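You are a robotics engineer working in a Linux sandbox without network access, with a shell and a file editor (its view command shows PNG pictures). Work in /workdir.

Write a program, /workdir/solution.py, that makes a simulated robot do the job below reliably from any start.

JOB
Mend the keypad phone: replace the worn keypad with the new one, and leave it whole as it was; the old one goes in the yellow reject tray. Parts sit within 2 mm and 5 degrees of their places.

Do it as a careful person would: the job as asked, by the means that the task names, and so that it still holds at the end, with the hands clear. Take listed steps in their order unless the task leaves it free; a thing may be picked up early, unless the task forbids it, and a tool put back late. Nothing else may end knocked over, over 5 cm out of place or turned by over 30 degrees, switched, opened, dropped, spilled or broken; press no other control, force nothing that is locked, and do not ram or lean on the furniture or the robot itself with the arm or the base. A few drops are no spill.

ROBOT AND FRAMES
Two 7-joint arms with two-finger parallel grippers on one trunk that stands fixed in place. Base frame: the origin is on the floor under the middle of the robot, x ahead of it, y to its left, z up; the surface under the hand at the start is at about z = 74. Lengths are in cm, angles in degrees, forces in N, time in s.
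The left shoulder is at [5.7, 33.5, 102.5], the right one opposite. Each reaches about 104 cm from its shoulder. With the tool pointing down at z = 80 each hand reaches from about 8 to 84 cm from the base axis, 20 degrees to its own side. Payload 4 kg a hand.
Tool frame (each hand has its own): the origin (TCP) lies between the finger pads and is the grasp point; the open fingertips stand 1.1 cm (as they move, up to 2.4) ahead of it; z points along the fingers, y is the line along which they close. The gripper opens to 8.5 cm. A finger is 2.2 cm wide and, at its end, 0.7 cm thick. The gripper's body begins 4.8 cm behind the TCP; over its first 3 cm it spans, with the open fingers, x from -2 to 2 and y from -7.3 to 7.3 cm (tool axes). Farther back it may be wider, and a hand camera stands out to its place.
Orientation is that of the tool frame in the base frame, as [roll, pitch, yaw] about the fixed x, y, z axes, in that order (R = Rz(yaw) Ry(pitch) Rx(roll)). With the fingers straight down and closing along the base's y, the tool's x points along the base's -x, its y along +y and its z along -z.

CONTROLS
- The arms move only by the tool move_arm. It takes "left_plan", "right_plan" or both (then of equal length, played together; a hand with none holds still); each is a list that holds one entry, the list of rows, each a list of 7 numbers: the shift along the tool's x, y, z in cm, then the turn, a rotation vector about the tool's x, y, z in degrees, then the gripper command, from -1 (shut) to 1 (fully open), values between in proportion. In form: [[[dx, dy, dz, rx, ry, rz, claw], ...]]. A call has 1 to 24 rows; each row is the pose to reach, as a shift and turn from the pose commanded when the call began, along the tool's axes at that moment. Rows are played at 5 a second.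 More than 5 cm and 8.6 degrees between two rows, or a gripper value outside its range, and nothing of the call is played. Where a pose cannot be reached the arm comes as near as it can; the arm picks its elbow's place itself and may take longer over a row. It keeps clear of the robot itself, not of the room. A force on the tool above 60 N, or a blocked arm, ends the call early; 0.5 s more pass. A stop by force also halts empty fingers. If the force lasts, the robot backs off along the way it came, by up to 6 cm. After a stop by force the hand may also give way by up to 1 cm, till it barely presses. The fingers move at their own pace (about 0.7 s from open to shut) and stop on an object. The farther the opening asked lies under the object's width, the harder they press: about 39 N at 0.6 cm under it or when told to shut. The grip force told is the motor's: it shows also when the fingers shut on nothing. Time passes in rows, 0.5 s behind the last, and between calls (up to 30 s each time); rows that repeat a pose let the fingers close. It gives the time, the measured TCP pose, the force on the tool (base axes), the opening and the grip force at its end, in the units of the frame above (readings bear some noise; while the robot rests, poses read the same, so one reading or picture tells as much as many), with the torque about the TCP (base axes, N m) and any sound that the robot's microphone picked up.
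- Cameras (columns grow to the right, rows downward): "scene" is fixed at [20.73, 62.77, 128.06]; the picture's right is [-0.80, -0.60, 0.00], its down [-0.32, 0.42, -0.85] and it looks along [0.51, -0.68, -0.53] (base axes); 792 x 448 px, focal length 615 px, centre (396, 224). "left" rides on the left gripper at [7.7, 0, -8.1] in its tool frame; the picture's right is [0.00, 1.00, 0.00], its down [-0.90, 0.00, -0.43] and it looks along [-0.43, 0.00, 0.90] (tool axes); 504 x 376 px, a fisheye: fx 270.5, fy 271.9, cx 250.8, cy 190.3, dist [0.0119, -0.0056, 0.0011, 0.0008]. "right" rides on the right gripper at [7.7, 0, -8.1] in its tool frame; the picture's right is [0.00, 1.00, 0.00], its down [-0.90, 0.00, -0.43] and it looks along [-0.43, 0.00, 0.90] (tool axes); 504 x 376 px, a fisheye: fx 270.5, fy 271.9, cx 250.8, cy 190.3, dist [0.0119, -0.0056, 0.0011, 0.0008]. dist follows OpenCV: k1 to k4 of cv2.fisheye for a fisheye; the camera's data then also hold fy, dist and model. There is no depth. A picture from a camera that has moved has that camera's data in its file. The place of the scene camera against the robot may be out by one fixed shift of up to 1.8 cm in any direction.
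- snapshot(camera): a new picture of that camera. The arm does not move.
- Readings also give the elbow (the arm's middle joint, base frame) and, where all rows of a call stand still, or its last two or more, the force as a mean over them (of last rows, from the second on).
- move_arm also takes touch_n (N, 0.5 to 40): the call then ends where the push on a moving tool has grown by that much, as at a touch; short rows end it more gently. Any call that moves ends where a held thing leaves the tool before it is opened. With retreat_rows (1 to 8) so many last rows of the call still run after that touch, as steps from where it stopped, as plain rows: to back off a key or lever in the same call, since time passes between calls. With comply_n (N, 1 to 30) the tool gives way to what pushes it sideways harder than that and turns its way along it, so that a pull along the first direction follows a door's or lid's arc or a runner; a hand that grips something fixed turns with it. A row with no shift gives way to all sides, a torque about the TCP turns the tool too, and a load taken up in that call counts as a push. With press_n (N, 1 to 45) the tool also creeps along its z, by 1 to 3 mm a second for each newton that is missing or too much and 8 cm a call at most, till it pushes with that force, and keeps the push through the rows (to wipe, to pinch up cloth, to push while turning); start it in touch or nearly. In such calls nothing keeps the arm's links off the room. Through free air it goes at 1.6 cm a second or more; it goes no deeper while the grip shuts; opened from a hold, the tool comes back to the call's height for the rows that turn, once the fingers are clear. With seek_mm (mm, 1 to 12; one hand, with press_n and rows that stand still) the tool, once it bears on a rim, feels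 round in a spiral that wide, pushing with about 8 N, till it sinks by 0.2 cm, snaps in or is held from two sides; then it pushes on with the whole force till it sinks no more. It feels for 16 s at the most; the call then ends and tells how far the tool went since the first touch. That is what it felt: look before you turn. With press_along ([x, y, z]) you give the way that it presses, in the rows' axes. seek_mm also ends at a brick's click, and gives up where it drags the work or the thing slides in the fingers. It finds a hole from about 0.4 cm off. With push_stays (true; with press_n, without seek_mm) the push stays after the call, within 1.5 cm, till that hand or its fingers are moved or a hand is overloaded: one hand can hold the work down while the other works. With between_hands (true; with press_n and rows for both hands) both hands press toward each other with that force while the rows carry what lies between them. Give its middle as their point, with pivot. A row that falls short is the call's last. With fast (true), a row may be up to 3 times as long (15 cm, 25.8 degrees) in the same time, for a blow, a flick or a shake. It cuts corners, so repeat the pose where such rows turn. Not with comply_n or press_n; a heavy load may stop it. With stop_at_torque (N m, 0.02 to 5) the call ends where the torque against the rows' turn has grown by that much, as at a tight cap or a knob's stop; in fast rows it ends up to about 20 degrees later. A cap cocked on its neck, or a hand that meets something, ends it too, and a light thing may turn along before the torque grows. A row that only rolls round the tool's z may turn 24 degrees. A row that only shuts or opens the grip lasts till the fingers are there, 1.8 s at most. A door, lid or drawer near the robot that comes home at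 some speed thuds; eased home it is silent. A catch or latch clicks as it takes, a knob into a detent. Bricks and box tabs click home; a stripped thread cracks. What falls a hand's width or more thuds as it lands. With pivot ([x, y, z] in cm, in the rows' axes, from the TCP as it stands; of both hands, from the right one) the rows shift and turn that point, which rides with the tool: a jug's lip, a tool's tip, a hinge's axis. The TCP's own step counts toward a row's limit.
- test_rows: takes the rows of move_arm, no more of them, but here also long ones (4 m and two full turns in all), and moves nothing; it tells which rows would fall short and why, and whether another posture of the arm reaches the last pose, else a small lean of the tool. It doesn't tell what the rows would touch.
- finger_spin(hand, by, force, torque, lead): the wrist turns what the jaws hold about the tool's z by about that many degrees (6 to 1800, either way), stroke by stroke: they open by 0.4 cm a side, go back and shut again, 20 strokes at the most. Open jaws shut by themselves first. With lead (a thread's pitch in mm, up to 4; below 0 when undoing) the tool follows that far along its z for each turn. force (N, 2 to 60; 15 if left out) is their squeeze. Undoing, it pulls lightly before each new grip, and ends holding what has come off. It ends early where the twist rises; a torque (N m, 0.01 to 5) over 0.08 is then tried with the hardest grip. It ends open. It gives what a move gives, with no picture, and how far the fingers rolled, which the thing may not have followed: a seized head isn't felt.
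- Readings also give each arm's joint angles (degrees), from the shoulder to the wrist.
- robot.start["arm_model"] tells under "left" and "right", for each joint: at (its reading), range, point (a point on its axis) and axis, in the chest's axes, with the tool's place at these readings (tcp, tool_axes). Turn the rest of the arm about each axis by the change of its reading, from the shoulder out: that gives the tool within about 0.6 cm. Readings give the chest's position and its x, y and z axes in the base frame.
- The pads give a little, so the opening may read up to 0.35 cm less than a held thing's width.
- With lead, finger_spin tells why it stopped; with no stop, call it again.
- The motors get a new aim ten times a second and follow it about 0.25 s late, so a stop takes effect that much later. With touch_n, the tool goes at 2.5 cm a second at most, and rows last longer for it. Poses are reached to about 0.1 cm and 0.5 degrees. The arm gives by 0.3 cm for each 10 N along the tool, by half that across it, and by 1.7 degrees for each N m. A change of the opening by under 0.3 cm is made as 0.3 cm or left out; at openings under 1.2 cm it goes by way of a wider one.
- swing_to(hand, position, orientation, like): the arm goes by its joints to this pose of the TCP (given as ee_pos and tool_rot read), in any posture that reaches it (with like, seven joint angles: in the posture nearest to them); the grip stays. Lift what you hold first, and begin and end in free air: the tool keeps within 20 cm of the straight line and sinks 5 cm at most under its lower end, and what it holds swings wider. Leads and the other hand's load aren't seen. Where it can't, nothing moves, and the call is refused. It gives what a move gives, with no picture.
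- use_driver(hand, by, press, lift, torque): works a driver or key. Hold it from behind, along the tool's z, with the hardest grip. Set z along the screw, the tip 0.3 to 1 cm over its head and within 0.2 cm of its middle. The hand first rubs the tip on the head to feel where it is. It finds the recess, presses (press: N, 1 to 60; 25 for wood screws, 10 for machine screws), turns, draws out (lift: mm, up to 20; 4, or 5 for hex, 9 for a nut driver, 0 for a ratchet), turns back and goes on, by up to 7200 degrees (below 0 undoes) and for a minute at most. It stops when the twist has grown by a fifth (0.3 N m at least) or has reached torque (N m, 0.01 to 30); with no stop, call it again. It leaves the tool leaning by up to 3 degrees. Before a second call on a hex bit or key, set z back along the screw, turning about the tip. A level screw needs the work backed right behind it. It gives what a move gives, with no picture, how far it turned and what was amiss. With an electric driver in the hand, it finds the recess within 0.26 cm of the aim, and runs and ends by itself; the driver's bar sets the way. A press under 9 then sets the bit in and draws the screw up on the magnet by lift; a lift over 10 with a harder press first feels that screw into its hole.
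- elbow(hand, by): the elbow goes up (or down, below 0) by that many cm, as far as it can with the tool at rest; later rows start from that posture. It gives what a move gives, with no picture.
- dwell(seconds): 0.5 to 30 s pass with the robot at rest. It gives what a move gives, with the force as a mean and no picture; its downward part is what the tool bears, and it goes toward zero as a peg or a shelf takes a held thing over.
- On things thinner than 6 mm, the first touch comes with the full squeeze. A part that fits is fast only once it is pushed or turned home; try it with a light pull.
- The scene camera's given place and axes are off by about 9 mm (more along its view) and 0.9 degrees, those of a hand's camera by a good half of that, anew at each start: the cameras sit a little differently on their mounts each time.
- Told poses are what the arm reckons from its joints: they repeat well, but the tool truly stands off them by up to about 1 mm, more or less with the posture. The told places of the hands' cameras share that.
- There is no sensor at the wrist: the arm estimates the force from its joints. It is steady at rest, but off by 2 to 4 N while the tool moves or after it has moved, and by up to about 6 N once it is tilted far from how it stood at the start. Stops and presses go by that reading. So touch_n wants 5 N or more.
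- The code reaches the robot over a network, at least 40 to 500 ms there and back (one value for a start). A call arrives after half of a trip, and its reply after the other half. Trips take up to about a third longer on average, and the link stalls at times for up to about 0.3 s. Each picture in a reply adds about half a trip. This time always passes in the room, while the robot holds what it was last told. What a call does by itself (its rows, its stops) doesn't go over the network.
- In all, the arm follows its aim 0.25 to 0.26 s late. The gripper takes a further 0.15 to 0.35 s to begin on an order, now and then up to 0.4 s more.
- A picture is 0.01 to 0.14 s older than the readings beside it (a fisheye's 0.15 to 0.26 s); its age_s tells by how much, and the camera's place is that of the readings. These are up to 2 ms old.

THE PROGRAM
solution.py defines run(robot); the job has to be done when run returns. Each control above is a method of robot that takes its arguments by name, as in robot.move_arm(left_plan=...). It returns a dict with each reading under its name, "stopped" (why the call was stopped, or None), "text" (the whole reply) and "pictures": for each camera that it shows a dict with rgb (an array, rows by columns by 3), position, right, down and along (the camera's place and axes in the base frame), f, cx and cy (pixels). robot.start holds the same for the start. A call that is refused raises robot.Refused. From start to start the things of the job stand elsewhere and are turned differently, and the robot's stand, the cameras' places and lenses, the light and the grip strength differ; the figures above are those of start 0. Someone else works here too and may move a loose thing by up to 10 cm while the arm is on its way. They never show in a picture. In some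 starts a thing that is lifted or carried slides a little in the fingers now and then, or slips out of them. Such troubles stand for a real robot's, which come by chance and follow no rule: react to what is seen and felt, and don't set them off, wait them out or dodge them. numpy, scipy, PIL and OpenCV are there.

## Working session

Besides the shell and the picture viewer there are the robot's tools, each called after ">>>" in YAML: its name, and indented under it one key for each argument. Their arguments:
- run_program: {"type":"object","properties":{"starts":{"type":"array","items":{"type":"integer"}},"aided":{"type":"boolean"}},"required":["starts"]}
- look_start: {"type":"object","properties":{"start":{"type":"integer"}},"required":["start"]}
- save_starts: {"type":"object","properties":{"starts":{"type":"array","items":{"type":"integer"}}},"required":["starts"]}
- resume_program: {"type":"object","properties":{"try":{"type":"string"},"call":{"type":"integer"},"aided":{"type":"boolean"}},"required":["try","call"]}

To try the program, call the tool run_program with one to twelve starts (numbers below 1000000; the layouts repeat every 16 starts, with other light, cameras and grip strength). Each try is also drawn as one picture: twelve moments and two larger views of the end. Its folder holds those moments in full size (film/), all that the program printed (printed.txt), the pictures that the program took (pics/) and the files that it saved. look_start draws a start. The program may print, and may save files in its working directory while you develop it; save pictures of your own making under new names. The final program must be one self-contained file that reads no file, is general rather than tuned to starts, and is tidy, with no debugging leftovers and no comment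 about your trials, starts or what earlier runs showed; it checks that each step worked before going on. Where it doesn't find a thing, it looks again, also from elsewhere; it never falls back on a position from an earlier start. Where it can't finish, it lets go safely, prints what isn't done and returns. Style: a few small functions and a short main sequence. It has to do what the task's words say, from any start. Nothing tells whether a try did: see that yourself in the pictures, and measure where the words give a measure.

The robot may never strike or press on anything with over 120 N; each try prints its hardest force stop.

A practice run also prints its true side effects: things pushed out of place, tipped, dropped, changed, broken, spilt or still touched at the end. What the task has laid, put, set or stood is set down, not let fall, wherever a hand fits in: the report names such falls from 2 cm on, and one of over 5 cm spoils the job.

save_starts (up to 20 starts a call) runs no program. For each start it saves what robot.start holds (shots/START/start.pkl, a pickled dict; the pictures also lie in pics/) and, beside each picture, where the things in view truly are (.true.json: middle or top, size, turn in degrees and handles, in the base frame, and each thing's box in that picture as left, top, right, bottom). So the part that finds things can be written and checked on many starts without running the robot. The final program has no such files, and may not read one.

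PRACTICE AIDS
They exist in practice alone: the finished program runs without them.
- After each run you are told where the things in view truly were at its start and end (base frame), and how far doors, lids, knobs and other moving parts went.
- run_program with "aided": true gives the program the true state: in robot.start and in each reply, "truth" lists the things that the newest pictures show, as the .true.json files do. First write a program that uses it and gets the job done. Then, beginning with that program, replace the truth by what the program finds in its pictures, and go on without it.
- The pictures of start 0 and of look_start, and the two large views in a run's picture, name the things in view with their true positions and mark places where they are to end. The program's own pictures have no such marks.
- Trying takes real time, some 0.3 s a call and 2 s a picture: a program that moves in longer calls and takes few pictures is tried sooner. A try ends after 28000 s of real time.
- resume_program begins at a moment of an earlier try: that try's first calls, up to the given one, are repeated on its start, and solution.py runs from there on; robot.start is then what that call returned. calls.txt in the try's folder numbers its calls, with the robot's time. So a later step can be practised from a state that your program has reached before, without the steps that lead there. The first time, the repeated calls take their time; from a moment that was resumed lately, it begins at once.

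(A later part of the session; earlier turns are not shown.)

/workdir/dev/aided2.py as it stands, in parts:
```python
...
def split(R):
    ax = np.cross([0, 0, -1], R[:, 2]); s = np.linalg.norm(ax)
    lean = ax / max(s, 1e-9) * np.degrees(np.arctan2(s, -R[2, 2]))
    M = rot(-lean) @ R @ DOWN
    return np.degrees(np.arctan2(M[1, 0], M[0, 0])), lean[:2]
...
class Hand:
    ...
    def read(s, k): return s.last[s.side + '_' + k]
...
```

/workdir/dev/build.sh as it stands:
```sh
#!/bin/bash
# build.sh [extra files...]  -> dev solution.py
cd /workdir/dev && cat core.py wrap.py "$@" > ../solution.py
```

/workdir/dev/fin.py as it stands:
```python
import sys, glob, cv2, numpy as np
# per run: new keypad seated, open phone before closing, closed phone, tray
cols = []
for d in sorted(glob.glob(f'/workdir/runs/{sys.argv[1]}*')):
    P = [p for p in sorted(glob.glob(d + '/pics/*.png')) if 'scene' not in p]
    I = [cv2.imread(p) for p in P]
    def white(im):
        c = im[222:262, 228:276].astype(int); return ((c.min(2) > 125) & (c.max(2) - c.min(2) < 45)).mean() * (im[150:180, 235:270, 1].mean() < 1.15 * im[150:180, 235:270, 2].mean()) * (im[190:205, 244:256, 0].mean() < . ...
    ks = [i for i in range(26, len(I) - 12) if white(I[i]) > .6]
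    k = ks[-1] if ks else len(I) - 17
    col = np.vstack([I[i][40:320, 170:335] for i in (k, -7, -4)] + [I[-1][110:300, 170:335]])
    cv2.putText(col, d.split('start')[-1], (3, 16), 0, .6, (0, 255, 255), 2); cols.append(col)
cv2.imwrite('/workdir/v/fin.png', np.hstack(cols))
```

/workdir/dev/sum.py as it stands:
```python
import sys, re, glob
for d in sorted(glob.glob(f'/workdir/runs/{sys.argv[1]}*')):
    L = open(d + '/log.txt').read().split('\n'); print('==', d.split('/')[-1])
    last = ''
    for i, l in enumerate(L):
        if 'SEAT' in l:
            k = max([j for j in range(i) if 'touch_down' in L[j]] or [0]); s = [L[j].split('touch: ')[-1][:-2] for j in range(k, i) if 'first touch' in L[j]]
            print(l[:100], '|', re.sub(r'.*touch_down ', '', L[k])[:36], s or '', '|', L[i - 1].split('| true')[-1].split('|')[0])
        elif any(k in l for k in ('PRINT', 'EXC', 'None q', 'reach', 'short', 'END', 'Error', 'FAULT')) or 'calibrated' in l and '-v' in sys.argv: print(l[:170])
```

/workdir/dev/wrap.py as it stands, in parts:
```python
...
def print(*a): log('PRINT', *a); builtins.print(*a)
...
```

View /workdir/v/m.png

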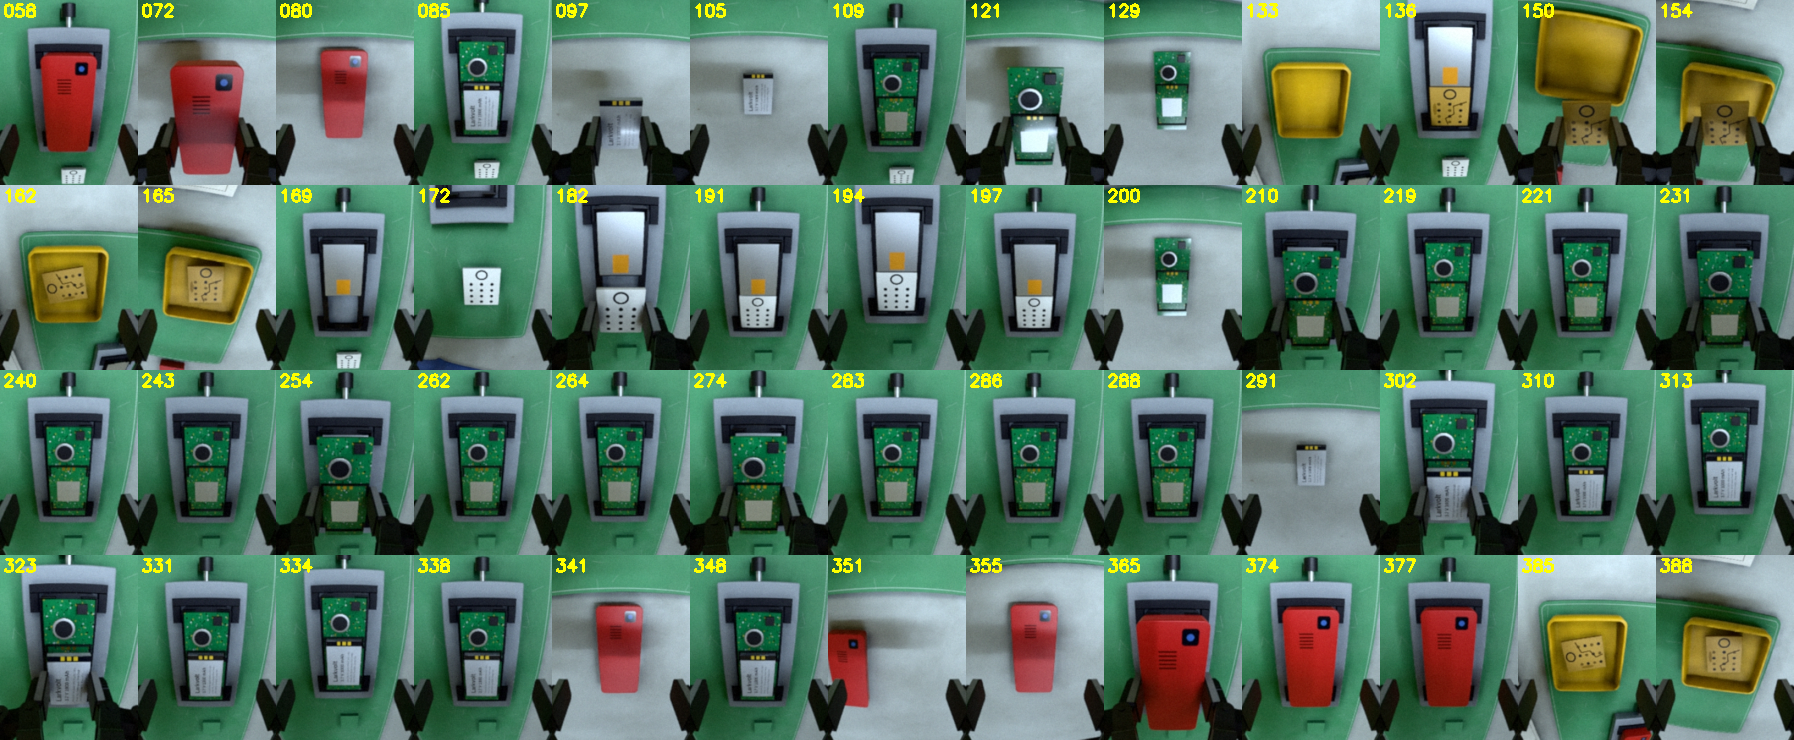

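View /workdir/v/fin.png

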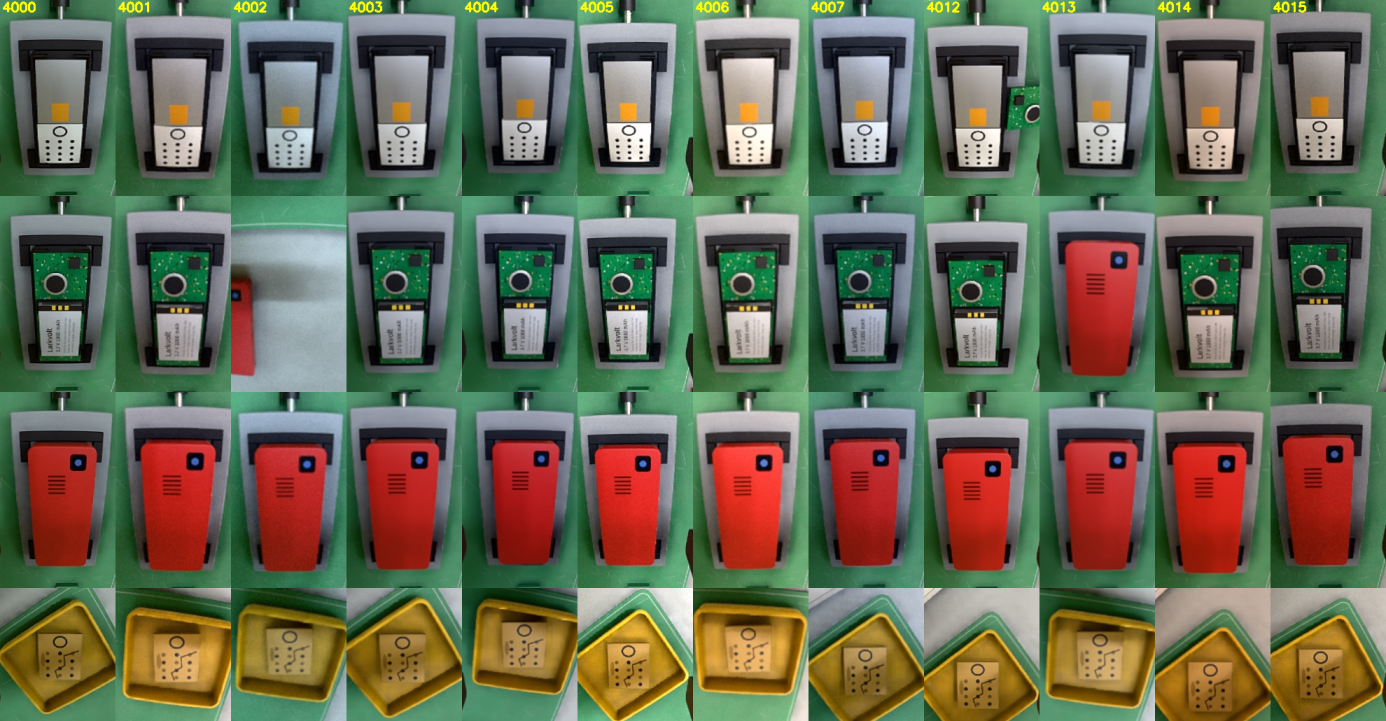

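```bash
cd /workdir/dev; ./build.sh
```

```text
(no output)
```

>>> run_program:
  starts: [4002,304,4013]
  aided: true

```text
start 4002: the program ran to its end; ended at 529 s after 257 calls; force stops 0; side effects: none; picture: runs/035_start4002/film.png
truly, at the start (base frame, cm): new keypad middle [59.5, 11.5, 75.7], turned -90.0 degrees; front shell middle [60.5, -3.5, 77.0], turned -90.0 degrees; back shell middle [60.5, -3.5, 77.6], turned -90.0 degrees; tray top [69.0, -22.5, 75.0], turned -90.0 degrees; phone vice middle [60.5, -4.7, 75.7], turned -90.0 degrees; green job board middle [63.5, -3.5, 74.6], turned -90.0 degrees; yellow reject tray middle [69.0, -22.5, 75.7], turned -90.0 degrees
truly, at the end (base frame, cm): new keypad middle [60.6, -0.6, 76.8], turned -90.0 degrees; front shell middle [60.5, -3.5, 77.0], turned -90.0 degrees; back shell middle [60.5, -3.5, 77.6], turned -90.0 degrees; worn keypad middle [69.4, -22.5, 75.4], turned 10.0 degrees; tray top [69.0, -22.5, 75.0], turned -90.0 degrees; yellow reject tray middle [69.0, -22.5, 75.7], turned -90.0 degrees; phone vice middle [60.5, -4.7, 75.7], turned -90.0 degrees; green job board middle [63.5, -3.5, 74.6], turned -90.0 degrees; keypad leaflet middle [88.7, -2.3, 87.3], turned -89.0 degrees; microfibre cloth middle [38.3, 61.2, 75.8], its own corners [[35.5, 64.6, 74.1], [31.1, 54.6, 74.1], [36.4, 54.7, 74.1], [49.2, 68.7, 74.1]], 35% lying open
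The phone is mended.

start 304: the program ran to its end; ended at 500 s after 288 calls; force stops 0; side effects: none; picture: runs/035_start304/film.png
truly, at the start (base frame, cm): new keypad middle [59.5, 26.5, 75.7], turned -90.0 degrees; front shell middle [60.5, 11.5, 77.0], turned -90.0 degrees; back shell middle [60.5, 11.5, 77.6], turned -90.0 degrees; tray top [69.0, -7.5, 75.0], turned -90.0 degrees; phone vice middle [60.5, 10.3, 75.7], turned -90.0 degrees; yellow reject tray middle [69.0, -7.5, 75.7], turned -90.0 degrees; green job board middle [63.5, 11.5, 74.6], turned -90.0 degrees
truly, at the end (base frame, cm): front shell middle [60.5, 11.5, 77.0], turned -90.0 degrees; back shell middle [60.5, 11.5, 77.6], turned -90.0 degrees; worn keypad middle [69.2, -7.5, 75.4], turned -33.0 degrees; tray top [69.0, -7.5, 75.0], turned -90.0 degrees; yellow reject tray middle [69.0, -7.5, 75.7], turned -90.0 degrees; phone vice middle [60.5, 10.3, 75.7], turned -90.0 degrees; green job board middle [63.5, 11.5, 74.6], turned -90.0 degrees; keypad leaflet middle [87.7, 13.2, 87.3], turned -88.0 degrees
Starting over: the battery slipped out.
The phone is mended.

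start 4013: the program ran to its end; ended at 566 s after 277 calls; force stops 0; side effects: none; picture: runs/035_start4013/film.png
truly, at the start (base frame, cm): new keypad middle [69.5, 11.5, 75.7], turned -90.0 degrees; front shell middle [70.5, -3.5, 77.0], turned -90.0 degrees; back shell middle [70.5, -3.5, 77.6], turned -90.0 degrees; tray top [79.0, -22.5, 75.0], turned -90.0 degrees; phone vice middle [70.5, -4.7, 75.7], turned -90.0 degrees
truly, at the end (base frame, cm): new keypad middle [70.6, -0.6, 76.8], turned -90.0 degrees; front shell middle [70.5, -3.5, 77.0], turned -90.0 degrees; back shell middle [70.5, -3.5, 77.6], turned -90.0 degrees; worn keypad middle [79.2, -22.4, 75.4], turned 9.0 degrees; tray top [79.0, -22.5, 75.0], turned -90.0 degrees; yellow reject tray middle [79.0, -22.5, 75.7], turned -90.0 degrees; phone vice middle [70.5, -4.7, 75.7], turned -90.0 degrees; green job board middle [73.5, -3.5, 74.6], turned -90.0 degrees; keypad leaflet middle [98.3, 1.7, 87.3], turned -94.0 degrees; microfibre cloth middle [48.4, 61.1, 75.8], its own corners [[45.5, 64.6, 74.1], [41.1, 54.6, 74.1], [46.4, 54.7, 74.1], [59.2, 68.7, 74.1]], 35% lying open
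The phone is mended.
```

```bash
cd /workdir; cp dev/core.py solution.py; python3 dev/sum.py 035 -v | grep -v "END\|PRINT" | cut -c1-215
```

```text
== 035_start304
  44.0 #20    track back shell None q 0.36 | true [60.5, 11.5, 77.6] -90.0 0 | pic 5
  64.9 #30 calibrated left [ 6.97  0.28 -6.47] [-0.43  0.    0.9 ] [60.52 11.48 77.62] yaw -90.0 tilt 0.0
 271.0 #154 SEAT new keypad True [0.04 0.   0.01] [ 0.   -0.   -0.04] | gap 0.14 xy err [-0.04  0.01] [0.4,   |  [60.5, 14.4, 76.8] -90.0 0 
 313.0 #180 SEAT circuit board False [-0.01 -0.03  0.11] [ 0.22  0.92 -0.09] | gap -0.03 xy err [0.   0.01] [-0.4,   |  [60.5, 11.5, 77.6] -90.0 0 
 347.6 #200 SEAT circuit board False [0.03 0.02 0.13] [-0.02  1.17 -0.14] | gap -0.02 xy err [ 0.03 -0.03] [-1.6  |  [60.5, 11.5, 77.6] -90.0 0 
 382.4 #221 SEAT circuit board True [0.06 0.03 0.07] [-0.    0.    0.05] | gap -0.03 xy err [ 0.01 -0.01] [-1.6  |  [60.5, 11.5, 77.6] -90.0 0 
 431.1 #248 SEAT battery True [0.11 0.06 0.06] [-0.   -0.    0.17] | gap -0.05 xy err [ 0.05 -0.03] [-2.9  |  [60.5, 12.8, 77.9] -90.0 0 
 474.7 #276 SEAT back shell True [ 0.01 -0.05  0.14] [ 0.   -0.    0.07] | gap 0.09 xy err [-0.02 -0.02] [-0.6,  |  [60.5, 11.5, 77.7] -90.0 0 
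== 035_start4002
  85.1 #32 calibrated right [ 7.9  -0.16 -8.13] [-0.43 -0.    0.9 ] [60.44 -3.41 77.51] yaw -90.0 tilt 0.0
 344.9 #161 SEAT new keypad True [-0.04  0.07  0.03] [-0.   -0.    0.03] | gap 0.17 xy err [0.   0.01] [-0.2, -  |  [60.5, -0.6, 76.8] -90.0 0 
 392.4 #187 SEAT circuit board True [ 0.12 -0.03  0.1 ] [-0.    0.   -0.01] | gap -0.06 xy err [-0.01  0.01] [-2.1  |  [60.5, -3.5, 77.6] -90.0 0 
 445.8 #216 SEAT battery True [0.04 0.   0.07] [ 0.  -0.   0.1] | gap -0.00 xy err [ 0.01 -0.  ] [-1.3  |  [60.5, -2.1, 77.9] -90.0 0 
 496.0 #243 SEAT back shell True [-0.01 -0.    0.17] [0.   0.   0.23] | gap 0.09 xy err [0.01 0.03] [-1.7, 0  |  [60.5, -3.5, 77.7] -90.0 0 
== 035_start4013
  82.3 #32 calibrated right [ 7.45 -0.16 -8.05] [-0.43 -0.01  0.9 ] [70.44 -3.49 77.59] yaw -90.1 tilt 0.0
 378.2 #181 SEAT new keypad True [-0.04  0.05  0.02] [-0.   -0.    0.04] | gap 0.18 xy err [0.07 0.03] [3.2, 0.  |  [70.5, -0.6, 76.8] -90.0 0 
 424.6 #208 SEAT circuit board True [-0.03 -0.    0.05] [-0.   -0.   -0.19] | gap -0.03 xy err [-0.03  0.07] [-0.6  |  [70.5, -3.5, 77.6] -90.0 0 
 470.4 #234 SEAT battery True [ 0.04 -0.04  0.06] [ 0.   -0.    0.46] | gap -0.02 xy err [0.07 0.04] [-0.3,   |  [70.5, -2.1, 77.9] -90.0 0 
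 536.8 #264 SEAT back shell True [ 0.01 -0.02  0.15] [ 0.  -0.   0.2] | gap 0.60 xy err [ 0.01 -0.  ] [-1.9, ['[-0.02, -0.03, 0.0]'] |  [70.5, -3.5, 77.7] -90.0 0 
```

```bash
cd /workdir; cmp solution.py runs/034_start4000/solution.py && cmp solution.py runs/033_start300/solution.py && echo same
```

```text
same
```

>>> run_program:
  starts: [70008,70009,70010,70011,70012,70013,70014,70015,70017,70022]
  aided: false

```text
start 70008: the program ran to its end; ended at 542 s after 251 calls; force stops 0; side effects: none; picture: runs/036_start70008/film.png
truly, at the start (base frame, cm): new keypad middle [64.5, 6.5, 75.7], turned -90.0 degrees; front shell middle [65.5, -8.5, 77.0], turned -90.0 degrees; back shell middle [65.5, -8.5, 77.6], turned -90.0 degrees; tray top [74.0, -27.5, 75.0], turned -90.0 degrees; phone vice middle [65.5, -9.7, 75.7], turned -90.0 degrees; green job board middle [68.5, -8.5, 74.6], turned -90.0 degrees; yellow reject tray middle [74.0, -27.5, 75.7], turned -90.0 degrees
truly, at the end (base frame, cm): new keypad middle [65.5, -5.6, 76.8], turned -90.0 degrees; front shell middle [65.5, -8.5, 77.0], turned -90.0 degrees; back shell middle [65.5, -8.5, 77.6], turned -90.0 degrees; worn keypad middle [74.1, -27.4, 75.4], turned 5.0 degrees; tray top [74.0, -27.5, 75.0], turned -90.0 degrees; yellow reject tray middle [74.0, -27.5, 75.7], turned -90.0 degrees; phone vice middle [65.5, -9.7, 75.7], turned -90.0 degrees; green job board middle [68.5, -8.5, 74.6], turned -90.0 degrees; keypad leaflet middle [93.4, -7.9, 87.3], turned -89.0 degrees; microfibre cloth middle [43.4, 56.1, 75.8], its own corners [[40.5, 59.6, 74.1], [36.1, 49.6, 74.1], [41.4, 49.7, 74.1], [54.2, 63.7, 74.1]], 35% lying open
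The phone is mended.

start 70009: the program ran to its end; ended at 443 s after 269 calls; force stops 0; side effects: none; picture: runs/036_start70009/film.png
truly, at the start (base frame, cm): new keypad middle [64.5, 21.5, 75.7], turned -90.0 degrees; front shell middle [65.5, 6.5, 77.0], turned -90.0 degrees; back shell middle [65.5, 6.5, 77.6], turned -90.0 degrees; tray top [74.0, -12.5, 75.0], turned -90.0 degrees; phone vice middle [65.5, 5.3, 75.7], turned -90.0 degrees; yellow reject tray middle [74.0, -12.5, 75.7], turned -90.0 degrees; green job board middle [68.5, 6.5, 74.6], turned -90.0 degrees
truly, at the end (base frame, cm): front shell middle [65.5, 6.5, 77.0], turned -90.0 degrees; back shell middle [65.5, 6.5, 77.6], turned -90.0 degrees; worn keypad middle [74.2, -12.6, 75.4], turned -34.0 degrees; tray top [74.0, -12.5, 75.0], turned -90.0 degrees; yellow reject tray middle [74.0, -12.5, 75.7], turned -90.0 degrees; phone vice middle [65.5, 5.3, 75.7], turned -90.0 degrees; green job board middle [68.5, 6.5, 74.6], turned -90.0 degrees; keypad leaflet middle [93.5, 10.7, 87.3], turned -93.0 degrees
Starting over: the fingers did not get hold of the back shell.
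The phone is mended.

start 70010: the program ran to its end; ended at 459 s after 270 calls; force stops 0; side effects: none; picture: runs/036_start70010/film.png
truly, at the start (base frame, cm): new keypad middle [64.5, 16.5, 75.7], turned -90.0 degrees; front shell middle [65.5, 1.5, 77.0], turned -90.0 degrees; back shell middle [65.5, 1.5, 77.6], turned -90.0 degrees; tray top [74.0, -17.5, 75.0], turned -90.0 degrees; yellow reject tray middle [74.0, -17.5, 75.7], turned -90.0 degrees; phone vice middle [65.5, 0.3, 75.7], turned -90.0 degrees; green job board middle [68.5, 1.5, 74.6], turned -90.0 degrees
truly, at the end (base frame, cm): front shell middle [65.5, 1.5, 77.0], turned -90.0 degrees; back shell middle [65.5, 1.5, 77.6], turned -90.0 degrees; worn keypad middle [74.4, -17.7, 75.4], turned -37.0 degrees; tray top [74.0, -17.5, 75.0], turned -90.0 degrees; yellow reject tray middle [74.0, -17.5, 75.7], turned -90.0 degrees; phone vice middle [65.5, 0.3, 75.7], turned -90.0 degrees; green job board middle [68.5, 1.5, 74.6], turned -90.0 degrees; keypad leaflet middle [92.7, 10.7, 87.3], turned -85.0 degrees
The phone is mended.

start 70011: the program ran to its end; ended at 431 s after 252 calls; force stops 0; side effects: none; picture: runs/036_start70011/film.png
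truly, at the start (base frame, cm): new keypad middle [69.5, 21.5, 75.7], turned -90.0 degrees; front shell middle [70.5, 6.5, 77.0], turned -90.0 degrees; back shell middle [70.5, 6.5, 77.6], turned -90.0 degrees; tray top [79.0, -12.5, 75.0], turned -90.0 degrees; phone vice middle [70.5, 5.3, 75.7], turned -90.0 degrees; yellow reject tray middle [79.0, -12.5, 75.7], turned -90.0 degrees; green job board middle [73.5, 6.5, 74.6], turned -90.0 degrees
truly, at the end (base frame, cm): front shell middle [70.5, 6.5, 77.0], turned -90.0 degrees; back shell middle [70.5, 6.5, 77.6], turned -90.0 degrees; worn keypad middle [79.3, -12.8, 75.4], turned -33.0 degrees; tray top [79.0, -12.5, 75.0], turned -90.0 degrees; yellow reject tray middle [79.0, -12.5, 75.7], turned -90.0 degrees; keypad leaflet middle [96.5, 0.7, 87.3], turned -91.0 degrees; phone vice middle [70.5, 5.3, 75.7], turned -90.0 degrees; green job board middle [73.5, 6.5, 74.6], turned -90.0 degrees
The phone is mended.

start 70012: the program ran to its end; ended at 437 s after 260 calls; force stops 0; side effects: none; picture: runs/036_start70012/film.png
truly, at the start (base frame, cm): new keypad middle [64.5, 16.5, 75.7], turned -90.0 degrees; front shell middle [65.5, 1.5, 77.0], turned -90.0 degrees; back shell middle [65.5, 1.5, 77.6], turned -90.0 degrees; tray top [74.0, -17.5, 75.0], turned -90.0 degrees; yellow reject tray middle [74.0, -17.5, 75.7], turned -90.0 degrees; phone vice middle [65.5, 0.3, 75.7], turned -90.0 degrees; green job board middle [68.5, 1.5, 74.6], turned -90.0 degrees
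truly, at the end (base frame, cm): front shell middle [65.5, 1.5, 77.0], turned -90.0 degrees; back shell middle [65.5, 1.5, 77.6], turned -90.0 degrees; worn keypad middle [74.3, -17.7, 75.4], turned -37.0 degrees; tray top [74.0, -17.5, 75.0], turned -90.0 degrees; yellow reject tray middle [74.0, -17.5, 75.7], turned -90.0 degrees; keypad leaflet middle [93.1, -4.5, 87.3], turned -86.0 degrees; phone vice middle [65.5, 0.3, 75.7], turned -90.0 degrees; green job board middle [68.5, 1.5, 74.6], turned -90.0 degrees
Starting over: the fingers did not get hold of the circuit board.
The phone is mended.

start 70013: the program ran to its end; ended at 510 s after 293 calls; force stops 0; side effects: none; picture: runs/036_start70013/film.png
truly, at the start (base frame, cm): new keypad middle [69.5, 11.5, 75.7], turned -90.0 degrees; front shell middle [70.5, -3.5, 77.0], turned -90.0 degrees; back shell middle [70.5, -3.5, 77.6], turned -90.0 degrees; tray top [79.0, -22.5, 75.0], turned -90.0 degrees; phone vice middle [70.5, -4.7, 75.7], turned -90.0 degrees; green job board middle [73.5, -3.5, 74.6], turned -90.0 degrees; yellow reject tray middle [79.0, -22.5, 75.7], turned -90.0 degrees
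truly, at the end (base frame, cm): new keypad middle [70.5, -0.5, 76.8], turned -90.0 degrees; front shell middle [70.5, -3.5, 77.0], turned -90.0 degrees; back shell middle [70.5, -3.5, 77.6], turned -90.0 degrees; worn keypad middle [79.0, -22.4, 75.4], turned 8.0 degrees; tray top [79.0, -22.5, 75.0], turned -90.0 degrees; yellow reject tray middle [79.0, -22.5, 75.7], turned -90.0 degrees; phone vice middle [70.5, -4.7, 75.7], turned -90.0 degrees; green job board middle [73.5, -3.5, 74.6], turned -90.0 degrees; keypad leaflet middle [98.3, 1.7, 87.3], turned -94.0 degrees; microfibre cloth middle [48.3, 61.2, 75.8], its own corners [[45.5, 64.6, 74.1], [41.1, 54.6, 74.1], [46.4, 54.8, 74.1], [59.2, 68.7, 74.1]], 35% lying open
Starting over: the worn keypad slipped out.
The phone is mended.

start 70014: the program ran to its end; ended at 626 s after 302 calls; force stops 0; side effects: none; picture: runs/036_start70014/film.png
truly, at the start (base frame, cm): new keypad middle [64.5, 16.5, 75.7], turned -90.0 degrees; front shell middle [65.5, 1.5, 77.0], turned -90.0 degrees; back shell middle [65.5, 1.5, 77.6], turned -90.0 degrees; tray top [74.0, -17.5, 75.0], turned -90.0 degrees; phone vice middle [65.5, 0.3, 75.7], turned -90.0 degrees; green job board middle [68.5, 1.5, 74.6], turned -90.0 degrees
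truly, at the end (base frame, cm): front shell middle [65.5, 1.5, 77.0], turned -90.0 degrees; back shell middle [65.5, 1.5, 77.6], turned -90.0 degrees; worn keypad middle [74.3, -17.7, 75.4], turned -37.0 degrees; tray top [74.0, -17.5, 75.0], turned -90.0 degrees; yellow reject tray middle [74.0, -17.5, 75.7], turned -90.0 degrees; keypad leaflet middle [92.9, -7.6, 87.3], turned -84.0 degrees; phone vice middle [65.5, 0.3, 75.7], turned -90.0 degrees; green job board middle [68.5, 1.5, 74.6], turned -90.0 degrees
Starting over: the battery slipped out.
Starting over: the new keypad slipped out.
The phone is mended.

start 70015: the program ran to its end; ended at 439 s after 255 calls; force stops 0; side effects: none; picture: runs/036_start70015/film.png
truly, at the start (base frame, cm): new keypad middle [69.5, 26.5, 75.7], turned -90.0 degrees; front shell middle [70.5, 11.5, 77.0], turned -90.0 degrees; back shell middle [70.5, 11.5, 77.6], turned -90.0 degrees; tray top [79.0, -7.5, 75.0], turned -90.0 degrees; yellow reject tray middle [79.0, -7.5, 75.7], turned -90.0 degrees; phone vice middle [70.5, 10.3, 75.7], turned -90.0 degrees; green job board middle [73.5, 11.5, 74.6], turned -90.0 degrees
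truly, at the end (base frame, cm): front shell middle [70.5, 11.5, 77.0], turned -90.0 degrees; back shell middle [70.5, 11.5, 77.6], turned -90.0 degrees; worn keypad middle [79.3, -7.6, 75.4], turned -29.0 degrees; tray top [79.0, -7.5, 75.0], turned -90.0 degrees; yellow reject tray middle [79.0, -7.5, 75.7], turned -90.0 degrees; phone vice middle [70.5, 10.3, 75.7], turned -90.0 degrees; green job board middle [73.5, 11.5, 74.6], turned -90.0 degrees; keypad leaflet middle [96.9, 17.1, 87.3], turned -88.0 degrees
The phone is mended.

start 70017: the program ran to its end; ended at 518 s after 289 calls; force stops 0; side effects: none; picture: runs/036_start70017/film.png
truly, at the start (base frame, cm): new keypad middle [69.5, 11.5, 75.7], turned -90.0 degrees; front shell middle [70.5, -3.5, 77.0], turned -90.0 degrees; back shell middle [70.5, -3.5, 77.6], turned -90.0 degrees; tray top [79.0, -22.5, 75.0], turned -90.0 degrees; phone vice middle [70.5, -4.7, 75.7], turned -90.0 degrees; green job board middle [73.5, -3.5, 74.6], turned -90.0 degrees
truly, at the end (base frame, cm): new keypad middle [70.5, -0.6, 76.8], turned -90.0 degrees; front shell middle [70.5, -3.5, 77.0], turned -90.0 degrees; back shell middle [70.5, -3.5, 77.6], turned -90.0 degrees; worn keypad middle [79.1, -22.4, 75.4], turned 8.0 degrees; tray top [79.0, -22.5, 75.0], turned -90.0 degrees; yellow reject tray middle [79.0, -22.5, 75.7], turned -90.0 degrees; phone vice middle [70.5, -4.7, 75.7], turned -90.0 degrees; green job board middle [73.5, -3.5, 74.6], turned -90.0 degrees; keypad leaflet middle [95.9, 0.1, 87.3], turned -90.0 degrees; microfibre cloth middle [48.3, 61.2, 75.8], its own corners [[45.5, 64.6, 74.1], [41.1, 54.6, 74.1], [46.4, 54.8, 74.1], [59.2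, 68.7, 74.1]], 35% lying open
Starting over: the fingers did not get hold of the new keypad.
The phone is mended.

start 70022: the program ran to its end; ended at 444 s after 258 calls; force stops 0; side effects: none; picture: runs/036_start70022/film.png
truly, at the start (base frame, cm): new keypad middle [59.5, 6.5, 75.7], turned -90.0 degrees; front shell middle [60.5, -8.5, 77.0], turned -90.0 degrees; back shell middle [60.5, -8.5, 77.6], turned -90.0 degrees; tray top [69.0, -27.5, 75.0], turned -90.0 degrees; phone vice middle [60.5, -9.7, 75.7], turned -90.0 degrees; yellow reject tray middle [69.0, -27.5, 75.7], turned -90.0 degrees; green job board middle [63.5, -8.5, 74.6], turned -90.0 degrees; keypad leaflet middle [87.4, -17.3, 87.3], turned -92.0 degrees
truly, at the end (base frame, cm): new keypad middle [60.5, -5.6, 76.8], turned -90.0 degrees; front shell middle [60.5, -8.5, 77.0], turned -90.0 degrees; back shell middle [60.5, -8.5, 77.6], turned -90.0 degrees; worn keypad middle [69.3, -27.5, 75.4], turned 6.0 degrees; tray top [69.0, -27.5, 75.0], turned -90.0 degrees; yellow reject tray middle [69.0, -27.5, 75.7], turned -90.0 degrees; keypad leaflet middle [87.4, -17.3, 87.3], turned -92.0 degrees; phone vice middle [60.5, -9.7, 75.7], turned -90.0 degrees; green job board middle [63.5, -8.5, 74.6], turned -90.0 degrees; microfibre cloth middle [38.3, 56.2, 75.8], its own corners [[35.5, 59.6, 74.1], [31.1, 49.6, 74.1], [36.4, 49.7, 74.1], [49.2, 63.7, 74.1]], 35% lying open
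The phone is mended.
```

```bash
cd /workdir; cmp solution.py dev/core.py && echo same; wc -l solution.py; python3 -c "import ast;ast.parse(open('solution.py').read());print('parses')"; grep -nE "open\(|pickle|truth|imwrite|\.save\(|np\.load" solution.py; ls -d runs/036_* | head -20; cd dev; python3 fin.py 036; ls -la /workdir/v/fin.png
```

```text
same
762 solution.py
parses
runs/036_start70008
runs/036_start70009
runs/036_start70010
runs/036_start70011
runs/036_start70012
runs/036_start70013
runs/036_start70014
runs/036_start70015
runs/036_start70017
runs/036_start70022
-rw-r--r-- 1 agent agent 2567702 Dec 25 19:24 /workdir/v/fin.png
```

```bash
cd /workdir; grep -n "#" solution.py | head -80; tail -70 solution.py
```

```text
24:# ---------------------------------------------------------------- geometry
88:# ---------------------------------------------------------------- the things
90:CELL = .15  # size of a pixel in flattened pictures
189:VICE = Thing('vice', 1.6, [  # its origin is the middle of the phone that it holds
193:FIXTURES = TRAY, VICE  # they stand upright and look the same from both ends
195:BENCH = np.array([60., 0., 74.])  # the work surface in front of the robot
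196:LEVELS = (.6, 2.2, 3.8)           # heights above it at which things are sought
197:CLEAR = BENCH[2] + 4.7            # nothing on it stands higher than this
200:# ---------------------------------------------------------------- seeing
202:FREE = np.full(6, .01)                        # the damping of a fit's three shifts and three turns
325:# ---------------------------------------------------------------- moving
327:OPEN = 8.5     # the gripper's widest opening
328:REACH = 72.8   # from the shoulder to the wrist
329:WRIST = 31     # from the wrist to the TCP
464:# ---------------------------------------------------------------- finding things
466:LOOKOUTS = ((-4, 0, 180), (-4, 14, 180), (-4, -14, 180), (-18, 0, 180), (-6, 6, -90), (-6, -6, 90))  # x, y, heading
532:# ---------------------------------------------------------------- handling parts
534:GRIPS = list(product((0, .55, -.55), (0, 180, 90, 270)))  # shift as a share of the part's half length, and turn
535:SPOTS = ((-15, 16), (-15, -16), (-15, 0), (-27, 8), (-27, -8), (-15, 27), (-27, 22))  # for parking, from the phone
def transfer(hand, part, goal):
    """Takes a part to its goal, over again until it is seen to be there."""
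    for attempt in range(20):
        try:
            let_go(hand)
            if goal:
                locate(hand, goal)
            locate(hand, part)
            if arrived(hand, part, goal, attempt):
                return
            pick(hand, part, goal)
            if not (goal is VICE and insert(hand) or goal is TRAY and discard(hand)):
                set_aside(hand)
        except Setback as setback:
            print(f'Starting over: {setback}.')
    raise Stuck(f'the {part.name} does not get there')


def snap_shut(hand):
    """Presses on the back shell. Returns whether it was heard to snap home."""
    for force in (28, 40):
        touch_phone(hand, hand.seen[VICE])
        hand.play([hand.pose] * 8, press_n=force)
        if hand.snapped:
            break
    return hand.snapped


def prepare(left, right):
    """Finds the phone and returns the hand that is nearer to it, ready for the work."""
    right.go_home()
    left.go_home()
    phone = search(left, SHELL, pose(BENCH))
    hand = left if phone[1, 3] > 0 else right
    if hand is right:
        left.go_home()
    hand.seen[SHELL] = phone
    calibrate(hand)
    for thing in (NEW_KEYPAD, TRAY):
        hand.seen[thing] = search(hand, thing, hand.seen[VICE])
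    return hand


def withdraw(hand):
    with suppress(Setback, hand.robot.Refused):
        let_go(hand)
        hand.travel(hand.over(hand.pose[:3, 3] + 8 * UP, heading(hand.pose[:, 0])))


STEPS = [(SHELL, None), (BATTERY, None), (BOARD, None), (WORN_KEYPAD, TRAY),
         (NEW_KEYPAD, VICE), (BOARD, VICE), (BATTERY, VICE), (SHELL, VICE)]


def run(robot):
    hands, step = (Hand(robot, 'left'), Hand(robot, 'right')), 0
    try:
        hand = prepare(*hands)
        for _ in range(3):
            for step, (part, goal) in enumerate(STEPS):
                transfer(hand, part, goal)
            if snap_shut(hand):
                transfer(hand, WORN_KEYPAD, TRAY)
                print('The phone is mended.')
                return
        raise Stuck('the back shell does not snap home')
    except (Stuck, Setback, robot.Refused) as reason:
        print(f'Stopped: {reason}. Not put in place:', ', '.join(part.name for part, goal in STEPS[step:] if goal))
    finally:
        for hand in hands:
            withdraw(hand)
```

View /workdir/v/fin.png

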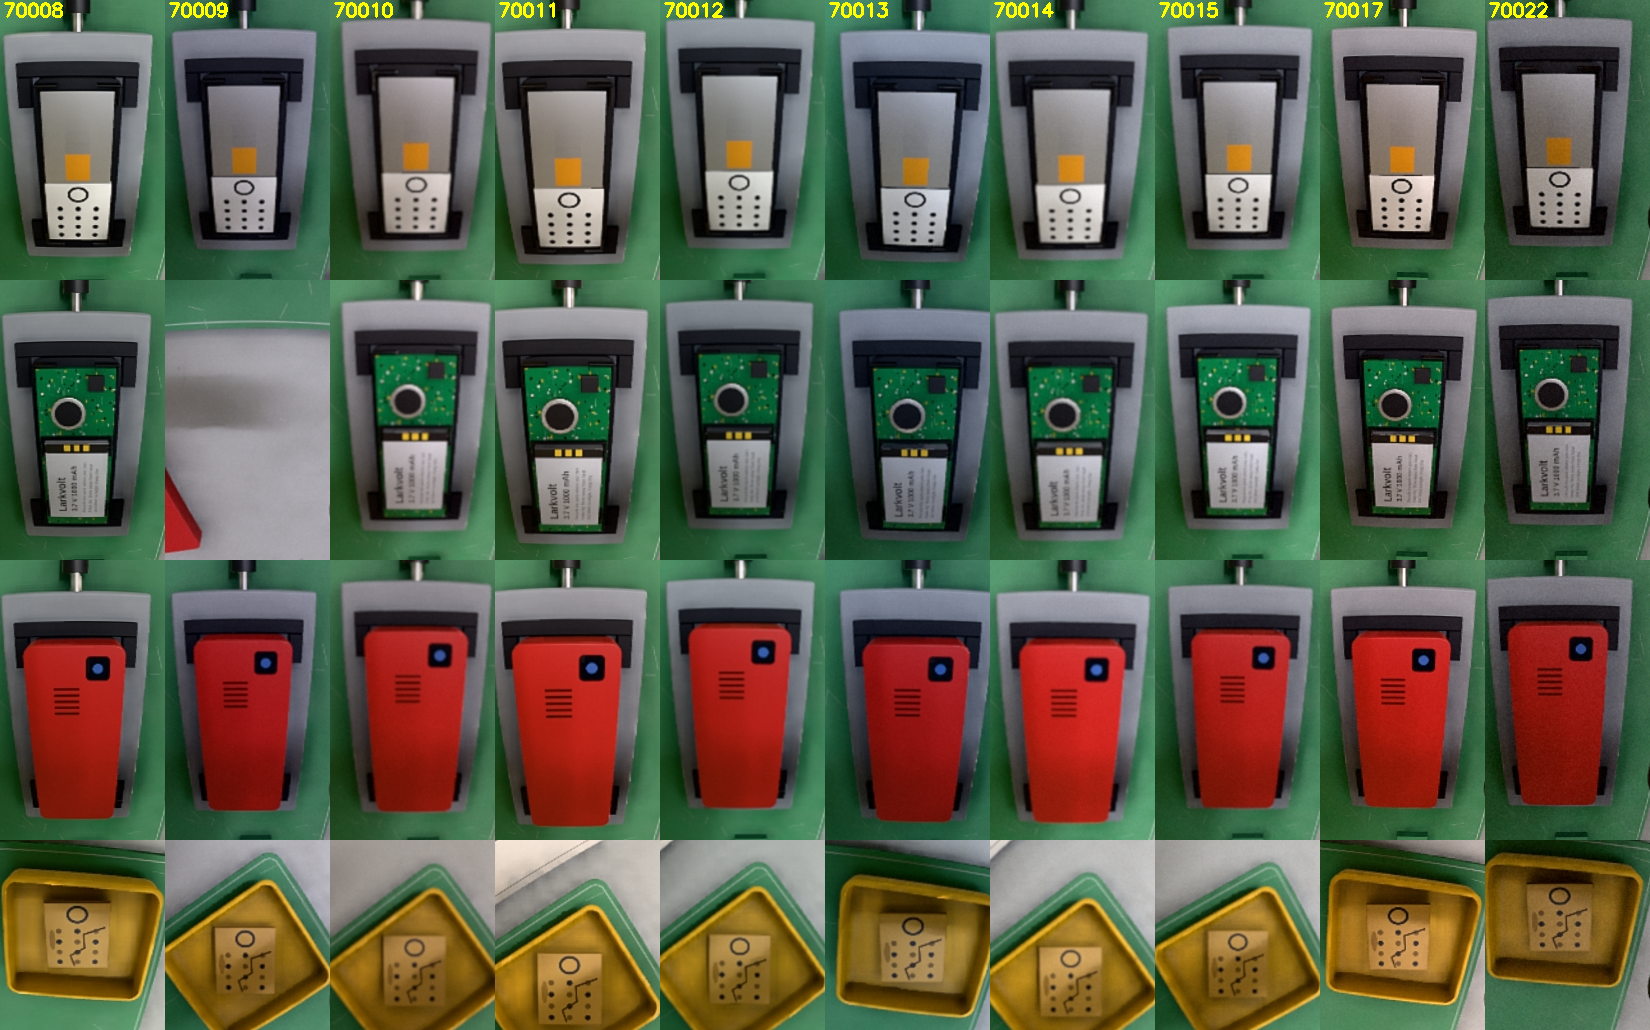

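```bash
cd /workdir; cat dev/fin.py; for d in runs/036_*; do echo "== $d"; cat $d/printed.txt; done
```

```text
import sys, glob, cv2, numpy as np
# per run: new keypad seated, open phone before closing, closed phone, tray
cols = []
for d in sorted(glob.glob(f'/workdir/runs/{sys.argv[1]}*')):
    P = [p for p in sorted(glob.glob(d + '/pics/*.png')) if 'scene' not in p]
    I = [cv2.imread(p) for p in P]
    def white(im):
        c = im[222:262, 228:276].astype(int); return ((c.min(2) > 125) & (c.max(2) - c.min(2) < 45)).mean() * (im[150:180, 235:270, 1].mean() < 1.15 * im[150:180, 235:270, 2].mean()) * (im[190:205, 244:256, 0].mean() < .7 * im[190:205, 244:256, 2].mean())
    ks = [i for i in range(26, len(I) - 12) if white(I[i]) > .6]
    k = ks[-1] if ks else len(I) - 17
    col = np.vstack([I[i][40:320, 170:335] for i in (k, -7, -4)] + [I[-1][110:300, 170:335]])
    cv2.putText(col, d.split('start')[-1], (3, 16), 0, .6, (0, 255, 255), 2); cols.append(col)
cv2.imwrite('/workdir/v/fin.png', np.hstack(cols))
== runs/036_start70008
The phone is mended.
== runs/036_start70009
Starting over: the fingers did not get hold of the back shell.
The phone is mended.
== runs/036_start70010
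The phone is mended.
== runs/036_start70011
The phone is mended.
== runs/036_start70012
Starting over: the fingers did not get hold of the circuit board.
The phone is mended.
== runs/036_start70013
Starting over: the worn keypad slipped out.
The phone is mended.
== runs/036_start70014
Starting over: the battery slipped out.
Starting over: the new keypad slipped out.
The phone is mended.
== runs/036_start70015
The phone is mended.
== runs/036_start70017
Starting over: the fingers did not get hold of the new keypad.
The phone is mended.
== runs/036_start70022
The phone is mended.
```

```bash
cd /workdir; python3 - <<'E'
import glob,cv2,numpy as np
P=[p for p in sorted(glob.glob('runs/036_start70009/pics/*.png')) if 'scene' not in p][-16:]
I=[cv2.imread(p)[20:340,140:365].copy() for p in P]
for im,p in zip(I,P): cv2.putText(im,p.split('/')[-1],(3,16),0,.5,(0,255,255),2)
cv2.imwrite('v/fin70009.png',np.vstack([np.hstack(I[:8]),np.hstack(I[8:])]))
E
```

```text
(no output)
```

View /workdir/v/fin70009.png

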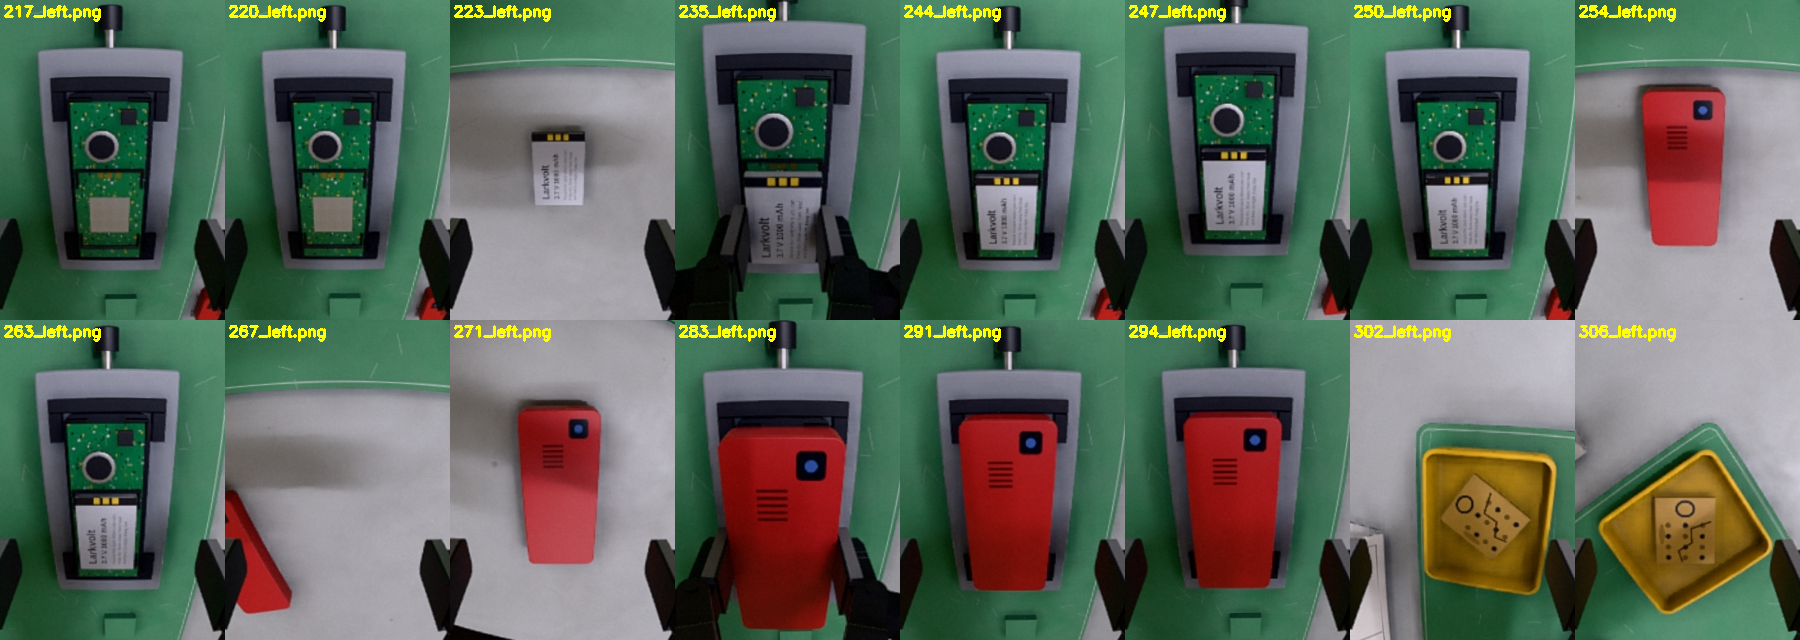

